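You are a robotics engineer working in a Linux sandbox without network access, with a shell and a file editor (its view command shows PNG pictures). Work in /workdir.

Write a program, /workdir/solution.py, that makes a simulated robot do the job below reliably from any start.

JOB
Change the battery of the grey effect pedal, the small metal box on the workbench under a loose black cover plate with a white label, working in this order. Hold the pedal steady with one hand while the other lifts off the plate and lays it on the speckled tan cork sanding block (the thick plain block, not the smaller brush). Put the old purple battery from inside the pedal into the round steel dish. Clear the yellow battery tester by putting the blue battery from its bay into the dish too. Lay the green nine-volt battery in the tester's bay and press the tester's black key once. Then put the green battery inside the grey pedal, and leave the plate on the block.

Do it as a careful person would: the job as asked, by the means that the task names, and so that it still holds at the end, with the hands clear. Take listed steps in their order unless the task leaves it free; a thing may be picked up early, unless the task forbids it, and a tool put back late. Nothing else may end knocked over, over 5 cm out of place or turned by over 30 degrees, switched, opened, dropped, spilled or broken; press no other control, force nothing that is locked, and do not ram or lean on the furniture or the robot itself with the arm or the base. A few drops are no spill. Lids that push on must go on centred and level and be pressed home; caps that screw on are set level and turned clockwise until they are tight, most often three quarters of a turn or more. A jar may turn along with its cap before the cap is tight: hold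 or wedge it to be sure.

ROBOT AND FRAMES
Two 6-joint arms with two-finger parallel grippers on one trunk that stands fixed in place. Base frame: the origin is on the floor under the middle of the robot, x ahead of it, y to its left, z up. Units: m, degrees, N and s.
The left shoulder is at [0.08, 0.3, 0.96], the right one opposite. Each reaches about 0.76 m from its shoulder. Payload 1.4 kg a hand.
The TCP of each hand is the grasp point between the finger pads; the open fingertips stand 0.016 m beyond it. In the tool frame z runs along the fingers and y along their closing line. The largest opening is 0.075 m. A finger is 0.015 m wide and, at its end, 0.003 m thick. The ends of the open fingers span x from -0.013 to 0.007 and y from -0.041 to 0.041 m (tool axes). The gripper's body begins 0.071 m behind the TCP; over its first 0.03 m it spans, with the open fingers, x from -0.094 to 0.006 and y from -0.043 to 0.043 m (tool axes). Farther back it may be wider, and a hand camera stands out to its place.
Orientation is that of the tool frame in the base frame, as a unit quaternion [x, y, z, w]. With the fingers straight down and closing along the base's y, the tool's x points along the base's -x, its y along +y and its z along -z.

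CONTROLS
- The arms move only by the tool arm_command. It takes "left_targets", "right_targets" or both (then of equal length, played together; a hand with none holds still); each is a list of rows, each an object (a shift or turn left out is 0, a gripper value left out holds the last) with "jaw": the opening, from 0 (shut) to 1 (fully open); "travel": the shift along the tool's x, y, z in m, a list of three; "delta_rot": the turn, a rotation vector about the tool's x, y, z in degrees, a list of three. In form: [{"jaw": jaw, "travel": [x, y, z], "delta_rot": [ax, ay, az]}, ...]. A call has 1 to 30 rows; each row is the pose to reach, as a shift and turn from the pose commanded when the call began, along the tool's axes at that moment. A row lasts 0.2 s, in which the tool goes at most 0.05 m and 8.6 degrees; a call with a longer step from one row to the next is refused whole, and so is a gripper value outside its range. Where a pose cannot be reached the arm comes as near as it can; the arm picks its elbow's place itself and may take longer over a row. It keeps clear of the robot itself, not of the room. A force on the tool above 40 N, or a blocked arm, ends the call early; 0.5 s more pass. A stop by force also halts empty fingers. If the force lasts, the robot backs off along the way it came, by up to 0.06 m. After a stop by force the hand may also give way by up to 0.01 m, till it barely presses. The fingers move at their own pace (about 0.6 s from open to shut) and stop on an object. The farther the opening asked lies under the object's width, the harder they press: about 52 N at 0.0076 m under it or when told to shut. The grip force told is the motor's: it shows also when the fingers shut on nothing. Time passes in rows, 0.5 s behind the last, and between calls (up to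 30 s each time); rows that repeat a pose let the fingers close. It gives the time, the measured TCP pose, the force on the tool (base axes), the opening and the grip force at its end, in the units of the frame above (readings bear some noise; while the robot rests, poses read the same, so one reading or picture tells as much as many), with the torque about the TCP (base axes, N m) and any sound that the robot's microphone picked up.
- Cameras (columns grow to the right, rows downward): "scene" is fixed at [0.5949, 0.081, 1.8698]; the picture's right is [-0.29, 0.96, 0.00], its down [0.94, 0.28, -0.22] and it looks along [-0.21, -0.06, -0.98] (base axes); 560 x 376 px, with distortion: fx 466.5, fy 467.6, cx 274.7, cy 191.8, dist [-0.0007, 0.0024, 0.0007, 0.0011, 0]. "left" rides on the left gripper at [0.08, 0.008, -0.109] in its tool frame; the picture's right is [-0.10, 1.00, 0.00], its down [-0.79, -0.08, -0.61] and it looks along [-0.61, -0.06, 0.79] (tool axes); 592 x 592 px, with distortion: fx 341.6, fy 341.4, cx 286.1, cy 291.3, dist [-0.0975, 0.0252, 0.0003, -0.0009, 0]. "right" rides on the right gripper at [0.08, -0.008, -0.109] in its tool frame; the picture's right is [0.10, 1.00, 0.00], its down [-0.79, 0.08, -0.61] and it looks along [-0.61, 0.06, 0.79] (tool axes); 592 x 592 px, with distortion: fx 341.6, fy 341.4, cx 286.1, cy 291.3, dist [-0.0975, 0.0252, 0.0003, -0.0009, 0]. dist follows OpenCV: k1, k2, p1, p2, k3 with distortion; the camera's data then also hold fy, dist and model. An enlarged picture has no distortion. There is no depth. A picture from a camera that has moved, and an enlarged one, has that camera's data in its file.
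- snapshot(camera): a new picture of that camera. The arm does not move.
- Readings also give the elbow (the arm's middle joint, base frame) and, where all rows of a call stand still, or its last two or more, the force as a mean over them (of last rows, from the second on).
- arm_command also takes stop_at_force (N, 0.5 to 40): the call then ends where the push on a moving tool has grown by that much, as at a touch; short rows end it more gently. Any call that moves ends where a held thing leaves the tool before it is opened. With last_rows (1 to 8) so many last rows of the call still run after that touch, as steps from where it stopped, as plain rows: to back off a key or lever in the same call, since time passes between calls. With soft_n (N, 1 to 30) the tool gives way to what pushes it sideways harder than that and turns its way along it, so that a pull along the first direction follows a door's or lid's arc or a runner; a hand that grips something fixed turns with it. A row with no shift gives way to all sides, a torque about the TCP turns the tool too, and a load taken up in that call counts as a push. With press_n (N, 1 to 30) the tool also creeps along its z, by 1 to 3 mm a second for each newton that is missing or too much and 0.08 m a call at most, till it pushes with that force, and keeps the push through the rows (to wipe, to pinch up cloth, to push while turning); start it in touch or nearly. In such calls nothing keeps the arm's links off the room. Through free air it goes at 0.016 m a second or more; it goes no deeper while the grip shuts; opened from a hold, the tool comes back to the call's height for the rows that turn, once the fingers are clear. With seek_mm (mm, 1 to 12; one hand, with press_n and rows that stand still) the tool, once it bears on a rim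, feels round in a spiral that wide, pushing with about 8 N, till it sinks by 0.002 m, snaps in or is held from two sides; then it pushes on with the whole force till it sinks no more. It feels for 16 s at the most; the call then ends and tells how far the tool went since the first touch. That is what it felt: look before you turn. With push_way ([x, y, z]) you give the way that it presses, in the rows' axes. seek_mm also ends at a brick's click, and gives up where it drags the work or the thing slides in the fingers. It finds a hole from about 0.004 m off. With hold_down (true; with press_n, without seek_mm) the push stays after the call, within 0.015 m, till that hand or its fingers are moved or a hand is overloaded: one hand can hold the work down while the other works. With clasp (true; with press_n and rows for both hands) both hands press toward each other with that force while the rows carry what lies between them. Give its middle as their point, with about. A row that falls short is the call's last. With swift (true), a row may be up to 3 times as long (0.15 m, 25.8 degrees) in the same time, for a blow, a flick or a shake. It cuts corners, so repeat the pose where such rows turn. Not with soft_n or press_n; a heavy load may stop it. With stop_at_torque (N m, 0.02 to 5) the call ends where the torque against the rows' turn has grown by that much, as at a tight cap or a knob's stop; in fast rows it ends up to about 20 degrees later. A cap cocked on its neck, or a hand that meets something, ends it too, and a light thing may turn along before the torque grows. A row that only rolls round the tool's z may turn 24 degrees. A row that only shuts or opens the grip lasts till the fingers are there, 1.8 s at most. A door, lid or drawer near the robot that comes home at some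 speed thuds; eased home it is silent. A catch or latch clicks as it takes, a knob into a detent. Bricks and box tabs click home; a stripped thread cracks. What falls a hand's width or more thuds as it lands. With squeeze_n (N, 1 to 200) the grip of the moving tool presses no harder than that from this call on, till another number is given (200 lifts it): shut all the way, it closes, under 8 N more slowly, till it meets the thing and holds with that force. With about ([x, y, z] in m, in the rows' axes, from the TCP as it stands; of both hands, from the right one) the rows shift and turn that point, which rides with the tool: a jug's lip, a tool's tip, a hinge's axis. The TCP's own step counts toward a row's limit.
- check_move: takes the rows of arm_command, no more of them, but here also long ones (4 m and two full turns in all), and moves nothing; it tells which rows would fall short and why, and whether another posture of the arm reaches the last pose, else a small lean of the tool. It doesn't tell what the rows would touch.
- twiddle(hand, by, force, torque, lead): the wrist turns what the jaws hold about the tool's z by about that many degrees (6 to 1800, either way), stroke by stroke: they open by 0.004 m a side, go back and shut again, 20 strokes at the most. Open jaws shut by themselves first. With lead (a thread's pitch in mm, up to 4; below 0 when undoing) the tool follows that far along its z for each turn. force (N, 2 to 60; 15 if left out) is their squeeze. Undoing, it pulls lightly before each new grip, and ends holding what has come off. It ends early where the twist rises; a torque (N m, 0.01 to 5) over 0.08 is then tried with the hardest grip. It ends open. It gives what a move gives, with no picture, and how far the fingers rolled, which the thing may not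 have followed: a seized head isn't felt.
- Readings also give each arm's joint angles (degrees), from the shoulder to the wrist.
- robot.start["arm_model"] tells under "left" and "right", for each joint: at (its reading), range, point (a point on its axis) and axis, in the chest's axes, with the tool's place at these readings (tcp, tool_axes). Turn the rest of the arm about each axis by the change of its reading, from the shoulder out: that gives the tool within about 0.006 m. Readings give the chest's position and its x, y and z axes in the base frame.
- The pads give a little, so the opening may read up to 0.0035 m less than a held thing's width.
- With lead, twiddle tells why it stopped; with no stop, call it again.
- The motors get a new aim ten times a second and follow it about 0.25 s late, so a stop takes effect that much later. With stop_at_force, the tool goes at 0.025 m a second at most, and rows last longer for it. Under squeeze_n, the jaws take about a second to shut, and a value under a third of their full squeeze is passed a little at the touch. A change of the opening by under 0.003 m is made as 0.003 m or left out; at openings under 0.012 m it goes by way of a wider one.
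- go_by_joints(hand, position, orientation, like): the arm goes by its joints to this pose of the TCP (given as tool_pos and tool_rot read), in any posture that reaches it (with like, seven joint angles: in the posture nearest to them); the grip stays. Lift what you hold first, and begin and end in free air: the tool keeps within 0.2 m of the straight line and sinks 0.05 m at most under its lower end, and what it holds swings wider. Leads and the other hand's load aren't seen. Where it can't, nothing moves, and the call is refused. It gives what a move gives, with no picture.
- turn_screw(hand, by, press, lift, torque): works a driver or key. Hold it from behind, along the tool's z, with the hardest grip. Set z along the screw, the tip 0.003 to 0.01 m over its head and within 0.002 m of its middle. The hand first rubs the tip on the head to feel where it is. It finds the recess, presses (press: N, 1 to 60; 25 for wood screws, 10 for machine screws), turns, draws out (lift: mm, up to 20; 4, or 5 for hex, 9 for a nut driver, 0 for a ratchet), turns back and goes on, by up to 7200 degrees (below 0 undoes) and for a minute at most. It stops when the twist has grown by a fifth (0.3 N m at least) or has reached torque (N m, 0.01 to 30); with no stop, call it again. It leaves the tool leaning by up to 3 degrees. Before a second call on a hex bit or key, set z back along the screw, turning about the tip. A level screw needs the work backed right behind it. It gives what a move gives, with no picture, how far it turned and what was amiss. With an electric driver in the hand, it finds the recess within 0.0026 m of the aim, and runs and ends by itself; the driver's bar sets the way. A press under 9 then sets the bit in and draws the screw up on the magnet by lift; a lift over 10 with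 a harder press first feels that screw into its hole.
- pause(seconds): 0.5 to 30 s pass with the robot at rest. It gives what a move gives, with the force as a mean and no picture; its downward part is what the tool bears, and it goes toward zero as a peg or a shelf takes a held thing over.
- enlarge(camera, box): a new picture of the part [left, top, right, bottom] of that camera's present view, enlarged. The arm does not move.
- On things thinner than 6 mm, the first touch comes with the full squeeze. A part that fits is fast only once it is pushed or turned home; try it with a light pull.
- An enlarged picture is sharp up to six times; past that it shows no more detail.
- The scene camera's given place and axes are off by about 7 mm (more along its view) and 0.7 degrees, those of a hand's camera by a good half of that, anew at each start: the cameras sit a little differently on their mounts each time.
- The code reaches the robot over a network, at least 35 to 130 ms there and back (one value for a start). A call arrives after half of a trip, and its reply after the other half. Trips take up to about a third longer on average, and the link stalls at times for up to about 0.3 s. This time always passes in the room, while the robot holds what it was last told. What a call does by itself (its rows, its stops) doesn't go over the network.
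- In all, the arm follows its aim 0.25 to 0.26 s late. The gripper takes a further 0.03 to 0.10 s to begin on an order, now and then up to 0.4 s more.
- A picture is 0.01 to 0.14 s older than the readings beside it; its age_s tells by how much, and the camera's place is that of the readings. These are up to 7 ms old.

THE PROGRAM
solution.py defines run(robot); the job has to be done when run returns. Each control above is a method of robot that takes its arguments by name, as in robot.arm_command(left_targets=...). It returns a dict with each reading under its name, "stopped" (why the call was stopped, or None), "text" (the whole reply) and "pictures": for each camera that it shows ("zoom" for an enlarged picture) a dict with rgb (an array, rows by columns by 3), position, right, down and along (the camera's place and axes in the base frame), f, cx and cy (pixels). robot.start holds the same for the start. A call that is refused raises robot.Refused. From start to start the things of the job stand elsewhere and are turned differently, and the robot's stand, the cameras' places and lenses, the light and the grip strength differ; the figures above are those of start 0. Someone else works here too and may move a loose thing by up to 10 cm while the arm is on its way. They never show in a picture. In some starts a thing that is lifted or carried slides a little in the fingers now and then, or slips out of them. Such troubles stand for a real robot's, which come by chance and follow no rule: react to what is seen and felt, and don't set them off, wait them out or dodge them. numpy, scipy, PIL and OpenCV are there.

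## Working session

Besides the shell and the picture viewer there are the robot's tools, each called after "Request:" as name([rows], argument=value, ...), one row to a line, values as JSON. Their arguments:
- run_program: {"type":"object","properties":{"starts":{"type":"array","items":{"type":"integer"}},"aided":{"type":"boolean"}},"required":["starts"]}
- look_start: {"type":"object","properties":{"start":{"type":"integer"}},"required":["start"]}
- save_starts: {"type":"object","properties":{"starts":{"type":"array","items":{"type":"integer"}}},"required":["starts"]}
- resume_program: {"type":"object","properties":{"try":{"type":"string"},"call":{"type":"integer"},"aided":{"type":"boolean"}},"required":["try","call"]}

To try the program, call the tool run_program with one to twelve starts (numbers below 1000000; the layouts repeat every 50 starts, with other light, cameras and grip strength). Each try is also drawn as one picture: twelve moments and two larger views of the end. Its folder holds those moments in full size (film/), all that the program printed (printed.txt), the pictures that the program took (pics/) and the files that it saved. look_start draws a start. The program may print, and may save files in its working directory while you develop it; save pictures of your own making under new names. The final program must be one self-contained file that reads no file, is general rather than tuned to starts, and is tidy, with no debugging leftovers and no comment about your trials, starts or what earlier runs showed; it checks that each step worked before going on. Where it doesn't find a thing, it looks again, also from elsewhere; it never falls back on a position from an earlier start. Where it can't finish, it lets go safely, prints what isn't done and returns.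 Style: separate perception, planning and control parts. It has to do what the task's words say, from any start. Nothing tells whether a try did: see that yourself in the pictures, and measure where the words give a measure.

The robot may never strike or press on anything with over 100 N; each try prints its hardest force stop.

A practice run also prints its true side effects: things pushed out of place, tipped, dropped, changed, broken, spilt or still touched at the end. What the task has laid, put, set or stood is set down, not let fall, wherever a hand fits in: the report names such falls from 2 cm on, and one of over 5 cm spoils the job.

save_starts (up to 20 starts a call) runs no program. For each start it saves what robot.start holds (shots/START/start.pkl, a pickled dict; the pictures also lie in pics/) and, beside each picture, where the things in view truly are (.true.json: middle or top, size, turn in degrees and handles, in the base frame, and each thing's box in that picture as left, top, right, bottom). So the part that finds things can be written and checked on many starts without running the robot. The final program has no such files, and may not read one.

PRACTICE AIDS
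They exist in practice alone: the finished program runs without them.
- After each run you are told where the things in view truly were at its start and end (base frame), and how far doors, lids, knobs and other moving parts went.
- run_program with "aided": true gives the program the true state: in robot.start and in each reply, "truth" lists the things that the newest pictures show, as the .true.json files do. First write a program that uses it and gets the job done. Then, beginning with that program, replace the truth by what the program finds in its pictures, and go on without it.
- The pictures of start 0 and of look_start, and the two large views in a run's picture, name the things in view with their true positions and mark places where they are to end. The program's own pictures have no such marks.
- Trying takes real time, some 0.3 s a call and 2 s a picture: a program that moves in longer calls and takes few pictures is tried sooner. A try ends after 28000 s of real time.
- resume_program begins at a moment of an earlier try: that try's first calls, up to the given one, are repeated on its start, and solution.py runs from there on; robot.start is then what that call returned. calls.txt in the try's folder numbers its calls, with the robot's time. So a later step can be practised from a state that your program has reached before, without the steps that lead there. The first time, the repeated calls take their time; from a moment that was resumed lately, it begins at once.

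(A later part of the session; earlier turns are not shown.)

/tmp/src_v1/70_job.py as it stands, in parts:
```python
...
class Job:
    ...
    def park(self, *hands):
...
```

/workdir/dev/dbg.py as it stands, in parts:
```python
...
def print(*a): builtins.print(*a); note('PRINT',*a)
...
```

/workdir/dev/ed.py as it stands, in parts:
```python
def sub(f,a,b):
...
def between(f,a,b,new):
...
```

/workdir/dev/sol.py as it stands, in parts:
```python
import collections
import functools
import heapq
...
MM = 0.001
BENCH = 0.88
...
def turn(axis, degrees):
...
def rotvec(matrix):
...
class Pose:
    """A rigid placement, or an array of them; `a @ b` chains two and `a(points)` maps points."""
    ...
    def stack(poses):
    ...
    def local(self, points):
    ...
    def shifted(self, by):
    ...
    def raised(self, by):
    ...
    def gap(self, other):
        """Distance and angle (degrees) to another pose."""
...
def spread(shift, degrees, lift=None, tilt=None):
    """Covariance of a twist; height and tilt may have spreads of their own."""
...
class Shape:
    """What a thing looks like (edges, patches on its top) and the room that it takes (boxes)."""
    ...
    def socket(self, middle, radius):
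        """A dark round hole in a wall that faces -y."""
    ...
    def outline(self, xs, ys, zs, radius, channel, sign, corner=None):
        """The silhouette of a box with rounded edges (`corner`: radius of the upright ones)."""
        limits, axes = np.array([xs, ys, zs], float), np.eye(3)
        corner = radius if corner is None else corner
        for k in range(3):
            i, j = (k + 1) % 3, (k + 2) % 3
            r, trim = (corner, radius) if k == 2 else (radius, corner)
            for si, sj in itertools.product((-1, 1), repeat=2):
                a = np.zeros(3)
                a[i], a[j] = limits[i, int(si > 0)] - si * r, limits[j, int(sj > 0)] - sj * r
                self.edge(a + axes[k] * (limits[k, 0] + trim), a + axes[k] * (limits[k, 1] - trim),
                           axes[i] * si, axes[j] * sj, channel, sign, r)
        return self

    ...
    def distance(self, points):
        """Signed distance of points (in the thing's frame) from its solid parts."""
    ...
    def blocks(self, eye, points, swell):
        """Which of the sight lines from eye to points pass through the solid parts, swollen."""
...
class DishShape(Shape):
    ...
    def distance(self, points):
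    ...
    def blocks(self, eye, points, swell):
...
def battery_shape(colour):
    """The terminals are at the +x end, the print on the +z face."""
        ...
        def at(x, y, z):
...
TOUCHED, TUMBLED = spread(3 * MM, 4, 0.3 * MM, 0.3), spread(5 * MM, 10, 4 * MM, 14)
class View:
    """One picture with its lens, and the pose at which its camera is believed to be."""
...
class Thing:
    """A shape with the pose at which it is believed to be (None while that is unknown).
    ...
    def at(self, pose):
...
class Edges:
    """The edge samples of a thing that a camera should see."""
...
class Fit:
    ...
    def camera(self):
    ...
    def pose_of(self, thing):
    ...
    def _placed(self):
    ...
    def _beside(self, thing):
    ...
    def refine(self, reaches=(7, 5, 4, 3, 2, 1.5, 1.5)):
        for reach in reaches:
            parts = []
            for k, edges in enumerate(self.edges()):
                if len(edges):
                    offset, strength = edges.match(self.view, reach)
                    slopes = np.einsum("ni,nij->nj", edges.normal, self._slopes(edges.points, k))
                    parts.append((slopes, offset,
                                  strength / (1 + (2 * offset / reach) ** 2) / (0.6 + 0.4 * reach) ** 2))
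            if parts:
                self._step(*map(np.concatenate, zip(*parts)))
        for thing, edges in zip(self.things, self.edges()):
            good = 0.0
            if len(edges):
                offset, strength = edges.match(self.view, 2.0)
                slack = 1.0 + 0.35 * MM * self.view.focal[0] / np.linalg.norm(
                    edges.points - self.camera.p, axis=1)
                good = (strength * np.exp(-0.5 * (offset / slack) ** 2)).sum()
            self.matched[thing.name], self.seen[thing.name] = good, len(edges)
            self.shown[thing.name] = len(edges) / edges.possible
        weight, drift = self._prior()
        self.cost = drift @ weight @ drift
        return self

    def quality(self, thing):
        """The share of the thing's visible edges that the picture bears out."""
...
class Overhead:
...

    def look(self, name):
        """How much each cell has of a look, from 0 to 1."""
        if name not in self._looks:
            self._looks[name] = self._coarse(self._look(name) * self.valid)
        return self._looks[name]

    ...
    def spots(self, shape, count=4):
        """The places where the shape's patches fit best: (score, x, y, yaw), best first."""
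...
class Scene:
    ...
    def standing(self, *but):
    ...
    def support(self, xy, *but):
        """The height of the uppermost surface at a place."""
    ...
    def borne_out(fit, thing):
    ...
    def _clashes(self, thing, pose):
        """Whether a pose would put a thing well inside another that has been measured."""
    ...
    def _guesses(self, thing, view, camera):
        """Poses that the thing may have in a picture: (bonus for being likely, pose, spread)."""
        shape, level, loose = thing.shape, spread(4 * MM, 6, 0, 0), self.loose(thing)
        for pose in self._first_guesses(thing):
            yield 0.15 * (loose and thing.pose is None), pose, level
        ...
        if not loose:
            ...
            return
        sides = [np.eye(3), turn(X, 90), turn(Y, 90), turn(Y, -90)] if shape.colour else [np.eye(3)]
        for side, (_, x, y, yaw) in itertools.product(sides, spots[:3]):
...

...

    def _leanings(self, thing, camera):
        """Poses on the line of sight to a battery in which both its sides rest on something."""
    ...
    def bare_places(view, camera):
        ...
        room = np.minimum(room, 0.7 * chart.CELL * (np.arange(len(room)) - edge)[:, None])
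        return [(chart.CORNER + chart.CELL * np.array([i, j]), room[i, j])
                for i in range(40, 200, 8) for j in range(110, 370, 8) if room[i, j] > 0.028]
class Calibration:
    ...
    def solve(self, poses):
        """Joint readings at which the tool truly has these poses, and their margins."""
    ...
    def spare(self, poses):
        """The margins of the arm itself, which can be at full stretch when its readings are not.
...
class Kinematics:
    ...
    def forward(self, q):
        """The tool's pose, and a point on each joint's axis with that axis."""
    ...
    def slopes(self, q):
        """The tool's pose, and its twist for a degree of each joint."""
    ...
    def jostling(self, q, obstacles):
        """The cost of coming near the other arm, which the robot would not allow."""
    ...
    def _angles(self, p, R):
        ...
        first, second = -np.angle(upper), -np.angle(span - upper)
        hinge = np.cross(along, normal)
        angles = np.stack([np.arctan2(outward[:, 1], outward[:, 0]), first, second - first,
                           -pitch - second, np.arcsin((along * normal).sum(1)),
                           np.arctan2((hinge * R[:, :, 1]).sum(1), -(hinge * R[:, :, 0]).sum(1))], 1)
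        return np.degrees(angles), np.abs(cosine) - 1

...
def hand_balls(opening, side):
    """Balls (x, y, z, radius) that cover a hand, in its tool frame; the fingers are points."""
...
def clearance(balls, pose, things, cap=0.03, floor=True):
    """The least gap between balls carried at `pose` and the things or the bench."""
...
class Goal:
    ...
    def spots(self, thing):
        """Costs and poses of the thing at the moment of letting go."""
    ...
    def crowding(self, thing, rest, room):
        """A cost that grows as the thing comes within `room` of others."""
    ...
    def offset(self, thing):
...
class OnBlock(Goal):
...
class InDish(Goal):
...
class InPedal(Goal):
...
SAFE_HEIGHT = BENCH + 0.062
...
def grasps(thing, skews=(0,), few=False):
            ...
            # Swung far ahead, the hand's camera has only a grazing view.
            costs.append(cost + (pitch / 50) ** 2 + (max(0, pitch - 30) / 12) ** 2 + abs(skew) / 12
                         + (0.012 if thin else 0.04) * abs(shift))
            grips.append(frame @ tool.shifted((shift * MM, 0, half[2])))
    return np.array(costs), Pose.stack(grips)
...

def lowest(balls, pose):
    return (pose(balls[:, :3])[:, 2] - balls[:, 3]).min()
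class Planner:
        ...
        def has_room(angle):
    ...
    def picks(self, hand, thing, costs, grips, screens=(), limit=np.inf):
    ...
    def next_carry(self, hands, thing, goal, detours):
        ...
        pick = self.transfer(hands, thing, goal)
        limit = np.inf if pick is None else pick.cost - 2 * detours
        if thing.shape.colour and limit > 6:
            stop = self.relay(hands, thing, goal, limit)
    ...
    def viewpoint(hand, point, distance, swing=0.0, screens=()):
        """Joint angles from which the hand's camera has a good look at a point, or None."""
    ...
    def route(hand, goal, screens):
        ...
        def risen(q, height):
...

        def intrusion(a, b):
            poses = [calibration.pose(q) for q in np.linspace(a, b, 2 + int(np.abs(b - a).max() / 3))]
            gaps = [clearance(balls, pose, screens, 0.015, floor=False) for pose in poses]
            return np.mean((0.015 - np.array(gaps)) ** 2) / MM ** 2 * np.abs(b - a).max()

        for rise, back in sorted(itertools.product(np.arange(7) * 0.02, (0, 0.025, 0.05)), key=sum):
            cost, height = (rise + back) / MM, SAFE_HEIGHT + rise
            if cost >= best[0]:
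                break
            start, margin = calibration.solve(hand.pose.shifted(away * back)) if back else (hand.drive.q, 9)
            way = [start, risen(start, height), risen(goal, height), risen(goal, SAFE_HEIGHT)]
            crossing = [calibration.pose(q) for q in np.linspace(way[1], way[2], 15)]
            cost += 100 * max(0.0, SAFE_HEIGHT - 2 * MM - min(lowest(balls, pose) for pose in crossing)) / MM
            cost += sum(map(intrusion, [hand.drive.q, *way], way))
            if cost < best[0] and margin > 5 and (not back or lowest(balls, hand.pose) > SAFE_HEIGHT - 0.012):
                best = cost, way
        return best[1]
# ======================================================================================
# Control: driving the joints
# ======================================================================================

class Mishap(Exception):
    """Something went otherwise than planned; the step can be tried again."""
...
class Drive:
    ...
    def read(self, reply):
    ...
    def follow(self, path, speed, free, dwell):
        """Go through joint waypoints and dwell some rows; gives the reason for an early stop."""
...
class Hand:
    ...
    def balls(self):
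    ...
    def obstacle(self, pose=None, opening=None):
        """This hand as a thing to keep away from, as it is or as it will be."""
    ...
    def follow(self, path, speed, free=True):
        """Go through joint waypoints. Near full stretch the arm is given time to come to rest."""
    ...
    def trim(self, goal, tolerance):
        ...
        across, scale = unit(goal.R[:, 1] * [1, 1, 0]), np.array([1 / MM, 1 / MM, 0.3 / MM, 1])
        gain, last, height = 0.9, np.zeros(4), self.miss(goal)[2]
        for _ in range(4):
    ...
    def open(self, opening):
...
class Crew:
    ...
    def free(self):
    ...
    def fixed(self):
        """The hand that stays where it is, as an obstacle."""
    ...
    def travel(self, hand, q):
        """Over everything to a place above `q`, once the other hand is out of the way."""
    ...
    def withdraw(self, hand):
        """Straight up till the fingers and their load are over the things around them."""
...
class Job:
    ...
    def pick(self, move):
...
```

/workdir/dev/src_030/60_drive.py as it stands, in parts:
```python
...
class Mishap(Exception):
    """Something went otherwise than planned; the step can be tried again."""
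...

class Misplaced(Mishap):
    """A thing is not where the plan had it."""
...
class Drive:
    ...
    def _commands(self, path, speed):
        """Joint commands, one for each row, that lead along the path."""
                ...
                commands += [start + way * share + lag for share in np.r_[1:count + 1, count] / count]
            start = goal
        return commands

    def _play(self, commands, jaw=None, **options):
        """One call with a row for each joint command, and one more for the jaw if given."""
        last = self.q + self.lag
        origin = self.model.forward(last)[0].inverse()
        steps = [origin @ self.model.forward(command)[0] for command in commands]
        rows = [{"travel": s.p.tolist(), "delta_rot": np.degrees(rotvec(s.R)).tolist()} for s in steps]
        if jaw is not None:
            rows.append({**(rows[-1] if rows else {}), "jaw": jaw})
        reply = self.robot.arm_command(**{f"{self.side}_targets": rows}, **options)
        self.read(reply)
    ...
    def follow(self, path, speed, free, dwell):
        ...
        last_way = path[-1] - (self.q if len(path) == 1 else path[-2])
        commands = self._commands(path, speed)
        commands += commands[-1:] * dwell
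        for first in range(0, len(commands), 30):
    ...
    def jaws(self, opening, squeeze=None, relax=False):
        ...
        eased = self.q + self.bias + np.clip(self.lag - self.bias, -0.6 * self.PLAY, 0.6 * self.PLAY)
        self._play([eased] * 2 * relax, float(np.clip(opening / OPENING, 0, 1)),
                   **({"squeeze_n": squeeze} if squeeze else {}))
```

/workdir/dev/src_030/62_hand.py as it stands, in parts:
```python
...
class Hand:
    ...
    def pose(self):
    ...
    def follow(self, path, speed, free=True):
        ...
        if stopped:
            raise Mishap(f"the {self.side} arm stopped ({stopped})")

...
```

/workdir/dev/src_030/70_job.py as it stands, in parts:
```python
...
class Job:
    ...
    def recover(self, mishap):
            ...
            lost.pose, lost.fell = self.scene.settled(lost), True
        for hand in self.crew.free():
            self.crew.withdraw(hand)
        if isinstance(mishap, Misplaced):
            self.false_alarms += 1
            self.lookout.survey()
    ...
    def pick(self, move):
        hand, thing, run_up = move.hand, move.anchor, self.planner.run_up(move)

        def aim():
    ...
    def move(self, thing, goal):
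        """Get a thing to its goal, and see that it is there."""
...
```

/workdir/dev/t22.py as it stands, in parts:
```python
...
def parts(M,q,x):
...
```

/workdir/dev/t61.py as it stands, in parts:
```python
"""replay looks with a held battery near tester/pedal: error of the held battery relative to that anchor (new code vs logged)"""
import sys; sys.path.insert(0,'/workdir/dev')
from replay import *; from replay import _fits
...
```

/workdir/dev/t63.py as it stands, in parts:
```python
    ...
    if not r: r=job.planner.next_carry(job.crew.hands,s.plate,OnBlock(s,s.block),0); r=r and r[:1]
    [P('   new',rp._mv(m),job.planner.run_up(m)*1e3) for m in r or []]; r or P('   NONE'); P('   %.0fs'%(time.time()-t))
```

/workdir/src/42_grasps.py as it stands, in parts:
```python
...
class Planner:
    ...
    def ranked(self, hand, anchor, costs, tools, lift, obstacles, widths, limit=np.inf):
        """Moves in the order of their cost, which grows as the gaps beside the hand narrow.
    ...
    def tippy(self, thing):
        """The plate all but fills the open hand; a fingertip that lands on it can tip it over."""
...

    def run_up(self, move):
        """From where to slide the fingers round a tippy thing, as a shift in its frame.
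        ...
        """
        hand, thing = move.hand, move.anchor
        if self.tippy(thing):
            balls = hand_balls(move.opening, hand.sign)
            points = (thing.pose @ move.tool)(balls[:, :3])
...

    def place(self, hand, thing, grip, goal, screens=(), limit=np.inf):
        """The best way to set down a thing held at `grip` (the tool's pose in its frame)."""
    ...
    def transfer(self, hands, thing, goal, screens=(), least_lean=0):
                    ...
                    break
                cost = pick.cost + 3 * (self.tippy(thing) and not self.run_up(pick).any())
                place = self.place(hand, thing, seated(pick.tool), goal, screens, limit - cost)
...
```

```bash
cd /workdir; python3 - <<'E'
import sys; sys.path.insert(0,'/workdir/dev')
from ed import *
G='src/42_grasps.py'
between(G,'    def run_up(self, move):','    def place(','''    def run_up(self, move, screens):
        """From where to slide the fingers round a tippy thing, as a shift in its frame.

        The shift is zero for other things, and where there is no room beyond the thing's end.
        """
        hand, thing = move.hand, move.anchor
        if self.tippy(thing):
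            points = (thing.pose @ move.tool)(hand_balls(move.opening, hand.sign)[:, :3])
            along = thing.pose.local(points[points[:, 2] < thing.top + 5 * MM])[:, 0]
            way = np.sign(along.mean())
            shift = X * way * (thing.shape.extent[0] + 7 * MM - (way * along).min())
            if any(self.ranked(hand, thing, np.zeros(1), Pose.stack([move.tool.shifted(shift)]), 0.02,
                               self.scene.standing() + list(screens), lambda _: (move.opening,))):
                return shift
        return np.zeros(3)

''')
sub(G,'not self.run_up(pick).any())','not self.run_up(pick, screens).any())')
J='src/70_job.py'
sub(J,'''        hand, thing, run_up = move.hand, move.anchor, self.planner.run_up(move)
''','''        hand, thing = move.hand, move.anchor
        run_up = self.planner.run_up(move, self.crew.fixed())
''')
sub(J,'''        for hand in self.crew.free():
            self.crew.withdraw(hand)
        if isinstance(mishap, Misplaced):
''','''        # What is in the way of a blocked hand may be the other one, so that goes first.
        blocked = isinstance(mishap, Blocked) and mishap.args[1]
        for hand in sorted(self.crew.free(), key=lambda hand: hand is blocked):
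            self.crew.withdraw(hand)
            if blocked and hand.load is None:
                self.crew.park(hand)
        if isinstance(mishap, Misplaced):
''')
D='src/60_drive.py'
sub(D,'''class Misplaced(Mishap):''','''class Blocked(Mishap):
    """An arm was stopped on its way."""


class Misplaced(Mishap):''')
sub(D,'''            start = goal
        return commands
''','''            start = goal
        return commands

    def _bridged(self, commands):
        """The commands with more put in where a step is too long, as after a hard push."""
        bridged = [self.q + self.lag]
        for command in commands:
            shift, angle = self.model.forward(bridged[-1])[0].gap(self.model.forward(command)[0])
            count = 1 + int(max(shift / 0.045, angle / 8))
            bridged += list(np.linspace(bridged[-1], command, count + 1)[1:])
        return bridged[1:]
''')
sub(D,'''        commands = self._commands(path, speed)
''','''        commands = self._bridged(self._commands(path, speed))
''')
sub(D,'''        self._play([eased] * 2 * relax, float''','''        self._play(self._bridged([eased] * 2 * relax), float''')
sub('src/62_hand.py','''raise Mishap(f"the {self.side} arm stopped ({stopped})")''','''raise Blocked(f"the {self.side} arm stopped ({stopped})", self)''')
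E
sed -i 's/job.planner.run_up(m)/job.planner.run_up(m,[r[0].hand.obstacle(r[0].anchor.pose@r[0].tool,0.004)]*(len(r)>1))/' dev/t63.py
dev/build.sh dev/dbg.py dev/inject.py; cd dev; OMP_NUM_THREADS=1 QUIET=1 timeout 550 python3 t63.py 032_start76:55 $(cd ../runs; ls -d 029* 030*) | awk '/^0/{print} /old.*plate/{print} /new.*plate/{print} /NONE/{print}' | cut -c1-120; grep -l "meet the other" ../runs/02[5-9]*/trace.txt ../runs/03*/trace.txt
```

```text
032_start76 plate True trust 0.97 [-10.6  -6.6   0.4] ped [-10.5  -6.7   0. ] tilt 1 0 1s
   new left plate cost 0.59 at [386.5   3.  937.3] yaw -9 pitch 20 roll 1 open 75 [-57.7  -0.   -0. ]
029_start39
   old left plate cost 4.17 at [431.8 -49.9 936.4] yaw -0 pitch 40 roll 0 open 75
   new left plate cost 3.79 at [432.4 -48.2 936.4] yaw 0 pitch 40 roll 0 open 75 [-25.7  -0.   -0. ]
029_start51
   old left plate cost 1.34 at [441.9  32.2 937.1] yaw -1 pitch 30 roll 0 open 75
   new left plate cost 1.89 at [441.7  33.4 936.8] yaw -0 pitch 35 roll 0 open 75 [-25.9  -0.   -0. ]
029_start53
   old left plate cost 3.06 at [446.3  40.2 936.4] yaw -1 pitch 40 roll 0 open 75
   new left plate cost 2.84 at [446.2  41.4 936.4] yaw -0 pitch 40 roll 0 open 75 [-25.7  -0.   -0. ]
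029_start57
   old left plate cost 0.83 at [390.8 -23.4 937.3] yaw -1 pitch 20 roll 0 open 75
   new left plate cost 0.83 at [389.6 -21.  937.3] yaw -0 pitch 20 roll 0 open 75 [-27.7  -0.   -0. ]
029_start58
   old left plate cost 2.12 at [446.5 -16.  936.8] yaw -1 pitch 35 roll 0 open 75
   new left plate cost 1.95 at [446.6 -14.6 936.8] yaw -1 pitch 35 roll 0 open 75 [-25.9  -0.   -0. ]
029_start59
   old left plate cost 0.82 at [380.2 -21.5 937.3] yaw -1 pitch 20 roll 0 open 75
   new left plate cost 0.82 at [378.6 -20.  937.3] yaw -0 pitch 20 roll 0 open 75 [-27.7  -0.   -0. ]
029_start60
   old left plate cost 0.80 at [397.6 -31.9 937.3] yaw -1 pitch 20 roll 0 open 75
   new left plate cost 0.80 at [398.3 -29.2 937.3] yaw -1 pitch 20 roll 0 open 75 [-29.7  -0.   -0. ]
029_start61
   old left plate cost 1.43 at [443.9  45.6 936.8] yaw -1 pitch 35 roll 0 open 75
   new left plate cost 1.47 at [444.1  44.7 936.8] yaw -1 pitch 35 roll 0 open 75 [-25.9  -0.   -0. ]
029_start63
   old left plate cost 0.71 at [350.7  48.  937.1] yaw -1 pitch 15 roll 0 open 75
   new left plate cost 0.71 at [349.8  50.2 937.1] yaw -0 pitch 15 roll 0 open 75 [-27.8  -0.   -0. ]
029_start64
   old left plate cost 2.88 at [441.2   5.6 936.4] yaw -2 pitch 40 roll 0 open 75
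   new left plate cost 2.88 at [441.4   7.2 936.4] yaw -1 pitch 40 roll 0 open 75 [-25.7  -0.   -0. ]
030_start39
   old left plate cost 4.21 at [432.  -50.8 936.4] yaw -0 pitch 40 roll 0 open 75
   new left plate cost 3.78 at [432.5 -48.2 936.4] yaw 0 pitch 40 roll 0 open 75 [-25.7  -0.   -0. ]
030_start52
   old left plate cost 0.79 at [401.8 -25.6 937.3] yaw -1 pitch 20 roll 0 open 75
   new left plate cost 0.79 at [400.7 -23.3 937.3] yaw -1 pitch 20 roll 0 open 75 [-27.7  -0.   -0. ]
030_start54
   old left plate cost 5.96 at [436.8 -54.9 936.4] yaw -1 pitch 40 roll 0 open 75
   new left plate cost 5.71 at [437.4 -53.7 936.4] yaw -1 pitch 40 roll 0 open 75 [-25.7  -0.   -0. ]
030_start55
   old left plate cost 0.98 at [384.8 -70.6 937.1] yaw -1 pitch 30 roll 0 open 75
   new left plate cost 0.98 at [383.8 -69.1 937.1] yaw -1 pitch 30 roll 0 open 75 [-26.1  -0.   -0. ]
030_start62
   old left plate cost 0.76 at [379.9  26.3 937.1] yaw -0 pitch 15 roll 0 open 75
   new left plate cost 0.75 at [380.   28.8 937.1] yaw -0 pitch 15 roll 0 open 75 [-29.8  -0.   -0. ]
030_start65
   old left plate cost 0.80 at [405.8  -5.7 937.3] yaw 0 pitch 20 roll -0 open 75
   new left plate cost 0.80 at [403.   -5.7 937.3] yaw -0 pitch 20 roll 0 open 75 [-27.7  -0.   -0. ]
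030_start66
   old left plate cost 0.81 at [397.3 -29.9 937.3] yaw -1 pitch 20 roll 0 open 75
   new left plate cost 0.79 at [396.4 -27.8 937.3] yaw -1 pitch 20 roll 0 open 75 [-27.7  -0.   -0. ]
030_start67
   old left plate cost 0.78 at [396.3  36.1 937.3] yaw 0 pitch 20 roll 0 open 75
   new left plate cost 0.78 at [395.6  36.6 937.3] yaw -0 pitch 20 roll 0 open 75 [-29.7  -0.   -0. ]
030_start68
   old left plate cost 0.87 at [407.7 -17.3 937.2] yaw -0 pitch 25 roll 0 open 75
   new left plate cost 0.87 at [406.4 -15.2 937.2] yaw -0 pitch 25 roll 0 open 75 [-26.1  -0.   -0. ]
030_start69
   old left plate cost 1.04 at [343.  -31.6 937.3] yaw 0 pitch 20 roll 0 open 75
   new left plate cost 1.02 at [341.9 -29.4 937.3] yaw 0 pitch 20 roll 0 open 75 [-27.7  -0.   -0. ]
030_start70
   old left plate cost 0.78 at [346.  -29.5 937.3] yaw -0 pitch 20 roll 0 open 75
   new left plate cost 0.78 at [342.6 -27.6 937.3] yaw 0 pitch 20 roll 0 open 75 [-27.7  -0.   -0. ]
030_start71
   old left plate cost 0.76 at [333.6 -27.  937.1] yaw -1 pitch 15 roll 0 open 75
   new left plate cost 0.76 at [332.5 -25.2 937.1] yaw -1 pitch 15 roll 0 open 75 [-27.8  -0.   -0. ]
../runs/032_start76/trace.txt
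```

```bash
cd /workdir; awk 'length>100{print FILENAME":"FNR": "$0}' src/*.py | sed 's/src\///'
```

```text
20_shapes.py:153:         grid = np.array(list(itertools.product(np.linspace(-1, 1, 9), np.linspace(-1, 1, 5), (-1, 1))))
20_shapes.py:209:     side = Shape().socket((8, -37.5, 0), 3.1).socket((-4, -37.5, 0), 1.9).socket((-24, -40, -2), 2.4)
30_vision.py:119:             keep[keep] = ~thing.shape.blocks(thing.pose.local(camera.p), thing.pose.local(ends[keep]),
30_vision.py:172:             beside = self.pixels[:, None] + (offset[:, None, None] + [[-2], [2]]) * self.normal[:, None]
30_vision.py:215:         return [Edges(self.view, self.camera, thing, self._beside(thing)) for thing in self._placed()]
30_vision.py:260:                                   strength / (1 + (2 * offset / reach) ** 2) / (0.6 + 0.4 * reach) ** 2))
30_vision.py:336:             sectors = np.round(np.arctan2(e.normal[:, 1], e.normal[:, 0]) * 8 / np.pi).astype(int) % 16
30_vision.py:337:             for (u, v), sector, channel in zip((e.pixels // shrink).astype(int), sectors, e.channels):
32_search.py:65:                                             borderType=cv2.BORDER_CONSTANT) for name in (look, "valid"))
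32_search.py:70:             found.append((float(scores[k, i, j]), *(self.CORNER + self.CELL * np.array([i, j])), yaws[k]))
34_scene.py:13:             Thing(f"{colour} battery", battery_shape(colour)) for colour in ("purple", "blue", "green")]
34_scene.py:42:         solid = [heights[t.shape.distance(t.pose.local(column)) < 0.2 * MM] for t in self.standing(*but)]
34_scene.py:58:         spots = [pose.p, *pose(np.array(list(itertools.product((-0.8, 0.8), repeat=3))) * thing.shape.extent)]
34_scene.py:101:                     thing.pose, thing.trust = fit.pose_of(thing), max(thing.trust, fit.quality(thing))
34_scene.py:116:                     and self.borne_out(fit, thing) and not self._clashes(thing, fit.pose_of(thing))):
34_scene.py:165:                 return Pose(camera.p + sight * (level_of_floor + height - camera.p[2]) / sight[2], R)
34_scene.py:166:             floors = {floor for z in (BENCH, 0.895, 0.91, 0.925) for floor in self.floors(thing, over(z))}
34_scene.py:171:                 yield -0.12 - 0.05 * (side[2, 2] < 0.5), over(np.mean(list(floors)) + 3 * MM), TUMBLED
34_scene.py:181:                 pose = Pose(thing.pose.p - 8 * step, turn(level[:, k], sign * angle) @ level @ axes.R.T)
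34_scene.py:192:             under = Pose([*self.plate.pose.p[:2], BENCH + thing.shape.foot], turn(Z, self.plate.pose.yaw))
34_scene.py:203:         word = np.array([(x, y, 8.5) for x in (-16, -14, -12, -10, 9, 11, 13) for y in (3, 4.5, 6)]) * MM
34_scene.py:266:         self.cov[6:, 6:] += spread((0.6 + 1.0 * way + 6 * jolted) * MM, 0.08 + 0.3 * way + 1.5 * jolted)
40_arm_model.py:48:         return (np.vstack([np.linspace(points[2], points[3], 12), np.linspace(points[3], wrist, 4)]),
40_arm_model.py:57:         gap = min(min(cdist(np.vstack([arm, hand]), a).min(), cdist(arm, h).min()) for a, h in others)
40_arm_model.py:75:                            np.arctan2((hinge * R[:, :, 1]).sum(1), -(hinge * R[:, :, 0]).sum(1))], 1)
40_arm_model.py:114:         near = (np.abs(local) < thing.shape.extent + (radii + gap)[:, None]).all(1) if gap > 0 else []
41_goals.py:57:             cost = (yaw % 180 > 0) * 2.5 + abs(x) / 12 + abs(y) / 8 + self.crowding(thing, rest, 0.01)
42_grasps.py:18:     crossings = [np.interp(0, sorted(above[k:k + 2]), outline[k:k + 2, 0][np.argsort(above[k:k + 2])])
42_grasps.py:45:         shifts = np.arange(-50, 51, 2) if thin else (0, -7, 7) if length > 0.02 and not few else (0,)
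42_grasps.py:46:         for pitch, (depth, cost), shift in itertools.product(range(-30, 60, 5), depths.items(), shifts):
42_grasps.py:96:         return np.where((margin > 4) & (spare > 0), cost + np.maximum(9 - spare, 0) ** 2 / 4, np.inf)
42_grasps.py:125:                 cost += max(hand.drive.model.jostling(q, obstacles) for q in hand.calibration.solve(way)[0])
42_grasps.py:138:         return [0] + [angle for angle in (-20, -10, 10, 20) if thing.shape.colour and has_room(angle)]
42_grasps.py:161:             if any(self.ranked(hand, thing, np.zeros(1), Pose.stack([move.tool.shifted(shift)]), 0.02,
42_grasps.py:193:         places = [(4 * max(0, 1 - room / 0.06) + (0 if near is None else 8 * np.linalg.norm(xy - near[:2])), xy)
42_grasps.py:209:             first = carrier is None and next(self.picks(hand, thing, costs[k:k + 1], grips[k:k + 1]), None)
42_grasps.py:211:             legs[:, h, k] = first.cost if first else np.inf, costs[k] + second.cost if second else np.inf
42_grasps.py:220:         bounds = [self.RELAY + stop[0] for stop in stops] + (legs[:, :, None] + strains).min((1, 3)).sum(0)
42_grasps.py:227:                 moves = [next(self.picks(hand, thing.at(placed[k]), leg[h], grips, limit=limit - cost), None)
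42_grasps.py:283:         other = [pick.hand.obstacle((pick.anchor.pose @ pick.tool).raised(z), pick.opening) for z in (0, 0.05)]
42_grasps.py:285:                                 self.scene.standing() + other, lambda _: (0.018, 0.022, 0.026)), None)
42_grasps.py:342:             poses = [calibration.pose(q) for q in np.linspace(a, b, 2 + int(np.abs(b - a).max() / 3))]
42_grasps.py:350:             start, margin = calibration.solve(hand.pose.shifted(away * back)) if back else (hand.drive.q, 9)
42_grasps.py:353:             cost += 100 * max(0.0, SAFE_HEIGHT - 2 * MM - min(lowest(balls, pose) for pose in crossing)) / MM
42_grasps.py:355:             if cost < best[0] and margin > 5 and (not back or lowest(balls, hand.pose) > SAFE_HEIGHT - 0.012):
60_drive.py:62:                 commands += [start + way * share + lag for share in np.r_[1:count + 1, count] / count]
60_drive.py:80:         rows = [{"travel": s.p.tolist(), "delta_rot": np.degrees(rotvec(s.R)).tolist()} for s in steps]
60_drive.py:104:         eased = self.q + self.bias + np.clip(self.lag - self.bias, -0.6 * self.PLAY, 0.6 * self.PLAY)
62_hand.py:42:         view = View(self.robot.enlarge(camera=self.side, box=[156, 150, 426, 420])["pictures"]["zoom"])
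62_hand.py:56:         fingers, body = balls[:, 3] == 0, (balls[:, 3] > 0) & (balls[:, 0] < 0) & (balls[:, 2] > -0.1)
62_hand.py:89:         for part in (balls[:, 2] > -0.06, (balls[:, 2] <= -0.06) & (balls[:, 0] < 0), balls[:, 0] >= 0.02):
62_hand.py:130:         """How far the tool is from a goal: across the fingers, along them, in height, in heading."""
62_hand.py:147:             slopes = scale[:, None] * np.array([across @ slopes[:3], np.cross(across, Z) @ slopes[:3],
62_hand.py:150:             self.follow([self.drive.q + np.r_[0, 0, 0, gain * np.clip(step, -2, 2)]], 0.03, free=False)
62_hand.py:155:         if (miss < [tolerance, 1.5 * tolerance + 0.5 * MM, 4 * MM, 1.2 + tolerance / MM / 2]).all() and angle < 4:
64_lookout.py:80:             if thing in missing or thing in wanted and (not quality or max(quality, thing.trust) < 0.86):
64_lookout.py:157:                 crew.travel(hand, self.planner.viewpoint(hand, np.array([x, y * hand.sign, BENCH]), 0.16))
70_job.py:59:             if shift > 0.015 or angle > 10 or wanted and not anchor.measured and self.false_alarms < 3:
70_job.py:125:             return tool.shifted([*(wanted.p - actual.p)[:2], lowest(balls, wanted) - lowest(balls, actual)])
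70_job.py:208:         move = min(filter(None, map(self.planner.press, self.crew.hands)), key=lambda m: m.cost, default=None)
70_job.py:257:         goals = [(scene.plate, OnBlock(scene, scene.block)), (scene.purple, InDish(scene, scene.dish)),
70_job.py:258:                  (scene.blue, InDish(scene, scene.dish)), (scene.green, InPedal(scene, scene.pedal))]
70_job.py:279:         print("Not done: " + "; ".join(step[0] for step in to_do) if to_do else "The battery is changed.")
```

```bash
cd /workdir; rm -rf dev/src_032; cp -r src dev/src_032; cp dev/sol.py dev/sol_032.py; cat > /tmp/tidy.py <<'E'
import sys; sys.path.insert(0,'/workdir/dev')
from ed import *
F='src/10_geometry.py'
sub(F,'import collections\n','''"""Changes the battery of an effect pedal with a two-armed robot.

Perception fits the edges of known shapes to the pictures. That places the things and, with them,
the hands, whose readings are some millimetres and degrees off. Planning chooses grasps, places
and routes that the arms reach with room to spare. Control lines a hand up by its own camera,
checks each step, and takes it up again after a slip or when a thing has been moved.
"""

import collections
''')
F='src/20_shapes.py'
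sub(F,'''        grid = np.array(list(itertools.product(np.linspace(-1, 1, 9), np.linspace(-1, 1, 5), (-1, 1))))
''','''        grid = np.mgrid[-1:1:9j, -1:1:5j, -1:1:2j].reshape(3, -1).T
''')
sub(F,'''    side = Shape().socket((8, -37.5, 0), 3.1).socket((-4, -37.5, 0), 1.9).socket((-24, -40, -2), 2.4)
''','''    side = Shape().socket((8, -37.5, 0), 3.1).socket((-4, -37.5, 0), 1.9)
    side.socket((-24, -40, -2), 2.4)
''')
sub(F,'''                           axes[i] * si, axes[j] * sj, channel, sign, r)''','''                          axes[i] * si, axes[j] * sj, channel, sign, r)''')
F='src/30_vision.py'
sub(F,'''            keep[keep] = ~thing.shape.blocks(thing.pose.local(camera.p), thing.pose.local(ends[keep]),
                                             -1.2 * MM if thing is owner else 0.5 * MM)
''','''            local, swell = thing.pose.local, -1.2 * MM if thing is owner else 0.5 * MM
            keep[keep] = ~thing.shape.blocks(local(camera.p), local(ends[keep]), swell)
''')
sub(F,'''            beside = self.pixels[:, None] + (offset[:, None, None] + [[-2], [2]]) * self.normal[:, None]
''','''            astride = offset[:, None, None] + [[-2], [2]]
            beside = self.pixels[:, None] + astride * self.normal[:, None]
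''')
sub(F,'''        return [Edges(self.view, self.camera, thing, self._beside(thing)) for thing in self._placed()]
''','''        return [Edges(self.view, self.camera, t, self._beside(t)) for t in self._placed()]
''')
sub(F,'''                    parts.append((slopes, offset,
                                  strength / (1 + (2 * offset / reach) ** 2) / (0.6 + 0.4 * reach) ** 2))
''','''                    weight = strength / (1 + (2 * offset / reach) ** 2) / (0.6 + 0.4 * reach) ** 2
                    parts.append((slopes, offset, weight))
''')
sub(F,'''            sectors = np.round(np.arctan2(e.normal[:, 1], e.normal[:, 0]) * 8 / np.pi).astype(int) % 16
            for (u, v), sector, channel in zip((e.pixels // shrink).astype(int), sectors, e.channels):
''','''            angles, cells = np.arctan2(*e.normal.T[::-1]), (e.pixels // shrink).astype(int)
            sectors = np.round(angles * 8 / np.pi).astype(int) % 16
            for (u, v), sector, channel in zip(cells, sectors, e.channels):
''')
F='src/32_search.py'
sub(F,'''                                            borderType=cv2.BORDER_CONSTANT) for name in (look, "valid"))
''','''                                            borderType=cv2.BORDER_CONSTANT)
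                               for name in (look, "valid"))
''')
sub(F,'''            found.append((float(scores[k, i, j]), *(self.CORNER + self.CELL * np.array([i, j])), yaws[k]))
''','''            found.append((float(scores[k, i, j]), *self.place(i, j), yaws[k]))
''')
sub(F,'''    def look(self, name):''','''    def place(self, row, column):
        return self.CORNER + self.CELL * np.array([row, column])

    def look(self, name):''')
F='src/34_scene.py'
sub(F,'''chart.CORNER + chart.CELL * np.array([i, j])''','''chart.place(i, j)''')
sub(F,'''            Thing(f"{colour} battery", battery_shape(colour)) for colour in ("purple", "blue", "green")]
''','''            Thing(f"{colour} battery", battery_shape(colour))
            for colour in ("purple", "blue", "green")]
''')
sub(F,'''        solid = [heights[t.shape.distance(t.pose.local(column)) < 0.2 * MM] for t in self.standing(*but)]
''','''        solid = [heights[thing.shape.distance(thing.pose.local(column)) < 0.2 * MM]
                 for thing in self.standing(*but)]
''')
sub(F,'''        spots = [pose.p, *pose(np.array(list(itertools.product((-0.8, 0.8), repeat=3))) * thing.shape.extent)]
        heights = [self.support(spot, thing) for spot in spots]
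''','''        corners = np.array(list(itertools.product((-0.8, 0.8), repeat=3))) * thing.shape.extent
        heights = [self.support(spot, thing) for spot in (pose.p, *pose(corners))]
''')
sub(F,'''                    thing.pose, thing.trust = fit.pose_of(thing), max(thing.trust, fit.quality(thing))
''','''                    thing.pose = fit.pose_of(thing)
                    thing.trust = max(thing.trust, fit.quality(thing))
''')
sub(F,'''                    and self.borne_out(fit, thing) and not self._clashes(thing, fit.pose_of(thing))):
''','''                    and self.borne_out(fit, thing)
                    and not self._clashes(thing, fit.pose_of(thing))):
''')
between(F,'''        sides = [np.eye(3), turn(X, 90)''','''    def _leanings''','''        sides = [np.eye(3)] + [turn(X, 90), turn(Y, 90), turn(Y, -90)] * bool(shape.colour)
        for side, (_, x, y, yaw) in itertools.product(sides, spots[:3]):
            R, height = turn(Z, yaw) @ side, np.abs(side[2]) @ shape.extent
            sight, odds = np.array([x, y, top]) - camera.p, -0.05 * (side[2, 2] < 0.5)

            def over(z):
                return Pose(camera.p + sight * (z + height - camera.p[2]) / sight[2], R)

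            floors = sorted({floor for z in (BENCH, 0.895, 0.91, 0.925)
                             for floor in self.floors(thing, over(z))})
            for floor in floors:
                if any(abs(floor - z) < MM for z in self.floors(thing, over(floor))):
                    yield odds, over(floor), level
            if abs(side[2, 0]) < 0.5:
                yield odds - 0.12, over(np.mean(floors) + 3 * MM), TUMBLED

''')
sub(F,'''                pose = Pose(thing.pose.p - 8 * step, turn(level[:, k], sign * angle) @ level @ axes.R.T)
''','''                tilted = turn(level[:, k], sign * angle) @ level @ axes.R.T
                pose = Pose(thing.pose.p - 8 * step, tilted)
''')
sub(F,'''            under = Pose([*self.plate.pose.p[:2], BENCH + thing.shape.foot], turn(Z, self.plate.pose.yaw))
''','''            plate = self.plate.pose
            under = Pose([*plate.p[:2], BENCH + thing.shape.foot], turn(Z, plate.yaw))
''')
sub(F,'''        word = np.array([(x, y, 8.5) for x in (-16, -14, -12, -10, 9, 11, 13) for y in (3, 4.5, 6)]) * MM
''','''        word = MM * np.array([(x, y, 8.5) for x in (-16, -14, -12, -10, 9, 11, 13)
                              for y in (3, 4.5, 6)])
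''')
sub(F,'''        self.cov[6:, 6:] += spread((0.6 + 1.0 * way + 6 * jolted) * MM, 0.08 + 0.3 * way + 1.5 * jolted)
''','''        self.cov[6:, 6:] += spread((0.6 + way + 6 * jolted) * MM, 0.08 + 0.3 * way + 1.5 * jolted)
''')
F='src/40_arm_model.py'
sub(F,'''        return (np.vstack([np.linspace(points[2], points[3], 12), np.linspace(points[3], wrist, 4)]),
                np.linspace(wrist, tool([-0.015, 0, -0.06]), 6))
''','''        arm = np.vstack([np.linspace(points[2], points[3], 12), np.linspace(points[3], wrist, 4)])
        return arm, np.linspace(wrist, tool([-0.015, 0, -0.06]), 6)
''')
sub(F,'''        gap = min(min(cdist(np.vstack([arm, hand]), a).min(), cdist(arm, h).min()) for a, h in others)
''','''        gap = min(min(cdist(np.vstack([arm, hand]), other_arm).min(), cdist(arm, other_hand).min())
                  for other_arm, other_hand in others)
''')
sub(F,'''        hinge = np.cross(along, normal)
''','''        hinge = np.cross(along, normal)
        roll = np.arctan2((hinge * R[:, :, 1]).sum(1), -(hinge * R[:, :, 0]).sum(1))
''')
sub(F,'''np.arcsin((along * normal).sum(1)),
                           np.arctan2((hinge * R[:, :, 1]).sum(1), -(hinge * R[:, :, 0]).sum(1))], 1)
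''','''np.arcsin((along * normal).sum(1)), roll], 1)
''')
sub(F,'''        near = (np.abs(local) < thing.shape.extent + (radii + gap)[:, None]).all(1) if gap > 0 else []
        if np.any(near):
''','''        near = (np.abs(local) < thing.shape.extent + (radii + gap)[:, None]).all(1)
        if gap > 0 and near.any():
''')
F='src/41_goals.py'
sub(F,'''abs(y) / 8 + self.crowding(thing, rest, 0.01)
''','''abs(y) / 8
            cost += self.crowding(thing, rest, 0.01)
''')
F='src/42_grasps.py'
sub(F,'''    crossings = [np.interp(0, sorted(above[k:k + 2]), outline[k:k + 2, 0][np.argsort(above[k:k + 2])])
                 for k in range(3) if above[k] * above[k + 1] < 0]
''','''    crossings = [(x * above[k + 1] - outline[k + 1, 0] * above[k]) / (above[k + 1] - above[k])
                 for k, x in enumerate(outline[:3, 0]) if above[k] * above[k + 1] < 0]
''')
sub(F,'''        shifts = np.arange(-50, 51, 2) if thin else (0, -7, 7) if length > 0.02 and not few else (0,)
        for pitch, (depth, cost), shift in itertools.product(range(-30, 60, 5), depths.items(), shifts):
''','''        shifts = range(-50, 51, 2) if thin else (0, -7, 7) if length > 0.02 and not few else (0,)
        for pitch, depth, shift in itertools.product(range(-30, 60, 5), depths, shifts):
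''')
sub(F,'''            costs.append(cost + (pitch / 50) ** 2 + (max(0, pitch - 30) / 12) ** 2 + abs(skew) / 12
                         + (0.012 if thin else 0.04) * abs(shift))
''','''            costs.append(depths[depth] + (pitch / 50) ** 2 + (max(0, pitch - 30) / 12) ** 2
                         + abs(skew) / 12 + (0.012 if thin else 0.04) * abs(shift))
''')
sub(F,'''        return np.where((margin > 4) & (spare > 0), cost + np.maximum(9 - spare, 0) ** 2 / 4, np.inf)
''','''        cost += np.maximum(9 - spare, 0) ** 2 / 4
        return np.where((margin > 4) & (spare > 0), cost, np.inf)
''')
sub(F,'''                cost += max(hand.drive.model.jostling(q, obstacles) for q in hand.calibration.solve(way)[0])
''','''                postures = hand.calibration.solve(way)[0]
                cost += max(hand.drive.model.jostling(q, obstacles) for q in postures)
''')
sub(F,'''        return [0] + [angle for angle in (-20, -10, 10, 20) if thing.shape.colour and has_room(angle)]
''','''
        return [0, *filter(has_room, (-20, -10, 10, 20))] if thing.shape.colour else [0]
''')
sub(F,'''            if any(self.ranked(hand, thing, np.zeros(1), Pose.stack([move.tool.shifted(shift)]), 0.02,
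                               self.scene.standing() + list(screens), lambda _: (move.opening,))):
''','''            start = Pose.stack([move.tool.shifted(shift)])
            if any(self.ranked(hand, thing, np.zeros(1), start, 0.02,
                               self.scene.standing() + list(screens), lambda _: (move.opening,))):
''')
sub(F,'''        places = [(4 * max(0, 1 - room / 0.06) + (0 if near is None else 8 * np.linalg.norm(xy - near[:2])), xy)
                  for xy, room in self.places]
        places = sorted(places, key=lambda place: place[0])[:None if near is None else 24]
        return [(cost, xy, yaw) for cost, xy in places for yaw in range(0, 360, 30)]
''','''        def cost(place):
            xy, room = place
            way = 0 if near is None else np.linalg.norm(xy - near[:2])
            return 4 * max(0, 1 - room / 0.06) + 8 * way

        places = sorted(self.places, key=cost)[:None if near is None else 24]
        return [(cost(place), place[0], yaw) for place in places for yaw in range(0, 360, 30)]
''')
sub(F,'''            first = carrier is None and next(self.picks(hand, thing, costs[k:k + 1], grips[k:k + 1]), None)
            second = self.place(hand, thing, grips[k], goal, limit=8)
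            legs[:, h, k] = first.cost if first else np.inf, costs[k] + second.cost if second else np.inf
''','''            first = not carrier and next(self.picks(hand, thing, costs[[k]], grips[[k]]), None)
            second = self.place(hand, thing, grips[k], goal, limit=8)
            legs[:, h, k] = cost_of(first), costs[k] + cost_of(second)
''')
sub(F,'''        bounds = [self.RELAY + stop[0] for stop in stops] + (legs[:, :, None] + strains).min((1, 3)).sum(0)
''','''        least = (legs[:, :, None] + strains).min((1, 3)).sum(0)
        bounds = [self.RELAY + stop[0] for stop in stops] + least
''')
sub(F,'''                moves = [next(self.picks(hand, thing.at(placed[k]), leg[h], grips, limit=limit - cost), None)
                         for h, hand in enumerate(hands) if cost < limit]
                cost += min([move.cost for move in moves if move], default=np.inf)
''','''                picks = [self.picks(hand, thing.at(placed[k]), leg[h], grips, limit=limit - cost)
                         for h, hand in enumerate(hands) if cost < limit]
                cost += min([cost_of(next(moves, None)) for moves in picks], default=np.inf)
''')
sub(F,'''def lowest(balls, pose):''','''def cost_of(move):
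    return move.cost if move else np.inf


def lowest(balls, pose):''')
sub(F,'''        limit = np.inf if pick is None else pick.cost - 2 * detours
''','''        limit = cost_of(pick) - 2 * detours
''')
sub(F,'''        other = [pick.hand.obstacle((pick.anchor.pose @ pick.tool).raised(z), pick.opening) for z in (0, 0.05)]
        return next(self.ranked(hand, self.scene.pedal, np.array(costs), Pose.stack(tools), 0.02,
                                self.scene.standing() + other, lambda _: (0.018, 0.022, 0.026)), None)
''','''        picking = pick.anchor.pose @ pick.tool
        obstacles = self.scene.standing() + [pick.hand.obstacle(picking.raised(z), pick.opening)
                                             for z in (0, 0.05)]
        return next(self.ranked(hand, self.scene.pedal, np.array(costs), Pose.stack(tools), 0.02,
                                obstacles, lambda _: (0.018, 0.022, 0.026)), None)
''')
between(F,'''        def intrusion(a, b):''','''        return best[1]''','''        def intrusion(a, b):
            span = np.abs(b - a).max()
            gaps = [clearance(balls, calibration.pose(q), screens, 0.015, floor=False)
                    for q in np.linspace(a, b, 2 + int(span / 3))]
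            return np.mean((0.015 - np.array(gaps)) ** 2) / MM ** 2 * span

        backs = (0, 0.025, 0.05) if lowest(balls, hand.pose) > SAFE_HEIGHT - 0.012 else (0,)
        for rise, back in sorted(itertools.product(np.arange(7) * 0.02, backs), key=sum):
            cost, height, start = (rise + back) / MM, SAFE_HEIGHT + rise, hand.drive.q
            if cost >= best[0]:
                break
            if back:
                start, margin = calibration.solve(hand.pose.shifted(away * back))
                if margin <= 5:
                    continue
            way = [start, risen(start, height), risen(goal, height), risen(goal, SAFE_HEIGHT)]
            dip = min(lowest(balls, calibration.pose(q)) for q in np.linspace(way[1], way[2], 15))
            cost += 100 * max(0.0, SAFE_HEIGHT - 2 * MM - dip) / MM
            cost += sum(map(intrusion, [hand.drive.q, *way], way))
            if cost < best[0]:
                best = cost, way
''')
F='src/60_drive.py'
sub(F,'''                commands += [start + way * share + lag for share in np.r_[1:count + 1, count] / count]
''','''                shares = np.r_[1:count + 1, count] / count
                commands += [start + way * share + lag for share in shares]
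''')
sub(F,'''        rows = [{"travel": s.p.tolist(), "delta_rot": np.degrees(rotvec(s.R)).tolist()} for s in steps]
''','''        rows = [{"travel": step.p.tolist(), "delta_rot": np.degrees(rotvec(step.R)).tolist()}
                for step in steps]
''')
sub(F,'''        eased = self.q + self.bias + np.clip(self.lag - self.bias, -0.6 * self.PLAY, 0.6 * self.PLAY)
''','''        play = 0.6 * self.PLAY
        eased = self.q + self.bias + np.clip(self.lag - self.bias, -play, play)
''')
F='src/62_hand.py'
sub(F,'''        view = View(self.robot.enlarge(camera=self.side, box=[156, 150, 426, 420])["pictures"]["zoom"])
''','''        reply = self.robot.enlarge(camera=self.side, box=[156, 150, 426, 420])
        view = View(reply["pictures"]["zoom"])
''')
sub(F,'''        fingers, body = balls[:, 3] == 0, (balls[:, 3] > 0) & (balls[:, 0] < 0) & (balls[:, 2] > -0.1)
        for part in (fingers & (balls[:, 1] > 0), fingers & (balls[:, 1] < 0), body):
''','''        x, y, z, radius = balls.T
        fingers, body = radius == 0, (radius > 0) & (x < 0) & (z > -0.1)
        for part in (fingers & (y > 0), fingers & (y < 0), body):
''')
sub(F,'''        for part in (balls[:, 2] > -0.06, (balls[:, 2] <= -0.06) & (balls[:, 0] < 0), balls[:, 0] >= 0.02):
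''','''        x, _, z, _ = balls.T
        for part in (z > -0.06, (z <= -0.06) & (x < 0), x >= 0.02):
''')
sub(F,'''"""How far the tool is from a goal: across the fingers, along them, in height, in heading."""''','''"""How far a goal is off: across the fingers, along them, in height and in heading."""''')
sub(F,'''            slopes = scale[:, None] * np.array([across @ slopes[:3], np.cross(across, Z) @ slopes[:3],
                                                slopes[2], np.degrees(slopes[5])])
            step = np.linalg.solve(slopes.T @ slopes + 0.05 * np.eye(3), slopes.T @ last)
            self.follow([self.drive.q + np.r_[0, 0, 0, gain * np.clip(step, -2, 2)]], 0.03, free=False)
''','''            slopes = scale[:, None] * np.vstack([axes @ slopes[:3], np.degrees(slopes[5])])
            step = np.linalg.solve(slopes.T @ slopes + 0.05 * np.eye(3), slopes.T @ last)
            step = np.r_[0, 0, 0, gain * np.clip(step, -2, 2)]
            self.follow([self.drive.q + step], 0.03, free=False)
''')
sub(F,'''        gain, last, height = 0.9''','''        axes = np.array([across, np.cross(across, Z), Z])
        gain, last, height = 0.9''')
sub(F,'''        if (miss < [tolerance, 1.5 * tolerance + 0.5 * MM, 4 * MM, 1.2 + tolerance / MM / 2]).all() and angle < 4:
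''','''        allowed = tolerance, 1.5 * tolerance + 0.5 * MM, 4 * MM, 1.2 + tolerance / MM / 2
        if (miss < allowed).all() and angle < 4:
''')
F='src/64_lookout.py'
sub(F,'''            if thing in missing or thing in wanted and (not quality or max(quality, thing.trust) < 0.86):
''','''            unsure = not quality or max(quality, thing.trust) < 0.86
            if thing in missing or thing in wanted and unsure:
''')
sub(F,'''                crew.travel(hand, self.planner.viewpoint(hand, np.array([x, y * hand.sign, BENCH]), 0.16))
''','''                backdrop = np.array([x, y * hand.sign, BENCH])
                crew.travel(hand, self.planner.viewpoint(hand, backdrop, 0.16))
''')
F='src/70_job.py'
sub(F,'''            if shift > 0.015 or angle > 10 or wanted and not anchor.measured and self.false_alarms < 3:
''','''            unseen = wanted and not anchor.measured and self.false_alarms < 3
            if shift > 0.015 or angle > 10 or unseen:
''')
sub(F,'''            return tool.shifted([*(wanted.p - actual.p)[:2], lowest(balls, wanted) - lowest(balls, actual)])
''','''            higher = lowest(balls, wanted) - lowest(balls, actual)
            return tool.shifted([*(wanted.p - actual.p)[:2], higher])
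''')
sub(F,'''        move = min(filter(None, map(self.planner.press, self.crew.hands)), key=lambda m: m.cost, default=None)
''','''        move = min(map(self.planner.press, self.crew.hands), key=cost_of)
''')
sub(F,'''        goals = [(scene.plate, OnBlock(scene, scene.block)), (scene.purple, InDish(scene, scene.dish)),
                 (scene.blue, InDish(scene, scene.dish)), (scene.green, InPedal(scene, scene.pedal))]
''','''        goals = [(scene.plate, OnBlock(scene, scene.block)),
                 (scene.purple, InDish(scene, scene.dish)),
                 (scene.blue, InDish(scene, scene.dish)),
                 (scene.green, InPedal(scene, scene.pedal))]
''')
sub(F,'''        print("Not done: " + "; ".join(step[0] for step in to_do) if to_do else "The battery is changed.")
''','''        left_over = "; ".join(step[0] for step in to_do)
        print(f"Not done: {left_over}." if to_do else "The battery is changed.")
''')
E
python3 /tmp/tidy.py && dev/build.sh dev/dbg.py && awk 'length>100{print FILENAME":"FNR": "$0}' src/*.py; python3 - <<'E'
import re
s=open('/workdir/dev/sol.py').read()
# blank lines before banners / top-level defs
L=s.split('\n')
for k,l in enumerate(L):
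    if l.startswith('# ====') and not L[k-1].startswith('#') : print(k,[x=='' for x in L[k-3:k]],L[k+1])
E
```

```text
19 [False, False, True] # Geometry
113 [False, True, True] # Shapes of the things and of the hand (mm, about each thing's middle)
389 [False, True, True] # Perception: pictures, and fitting shapes to them
736 [False, True, True] # Perception: finding a thing anywhere on the bench
815 [False, True, True] # Perception: keeping track of the things
1102 [False, True, True] # Planning: the arm's geometry
1233 [False, True, True] # Planning: where things are to go
1366 [False, False, False] # Planning: grasps, places and routes
1742 [False, False, False] # Control: driving the joints
1853 [False, True, True] # Control: a hand with its camera
2065 [False, True, True] # Control: both hands, and getting the cameras to where they see
2229 [False, True, True] # Control: the job
```

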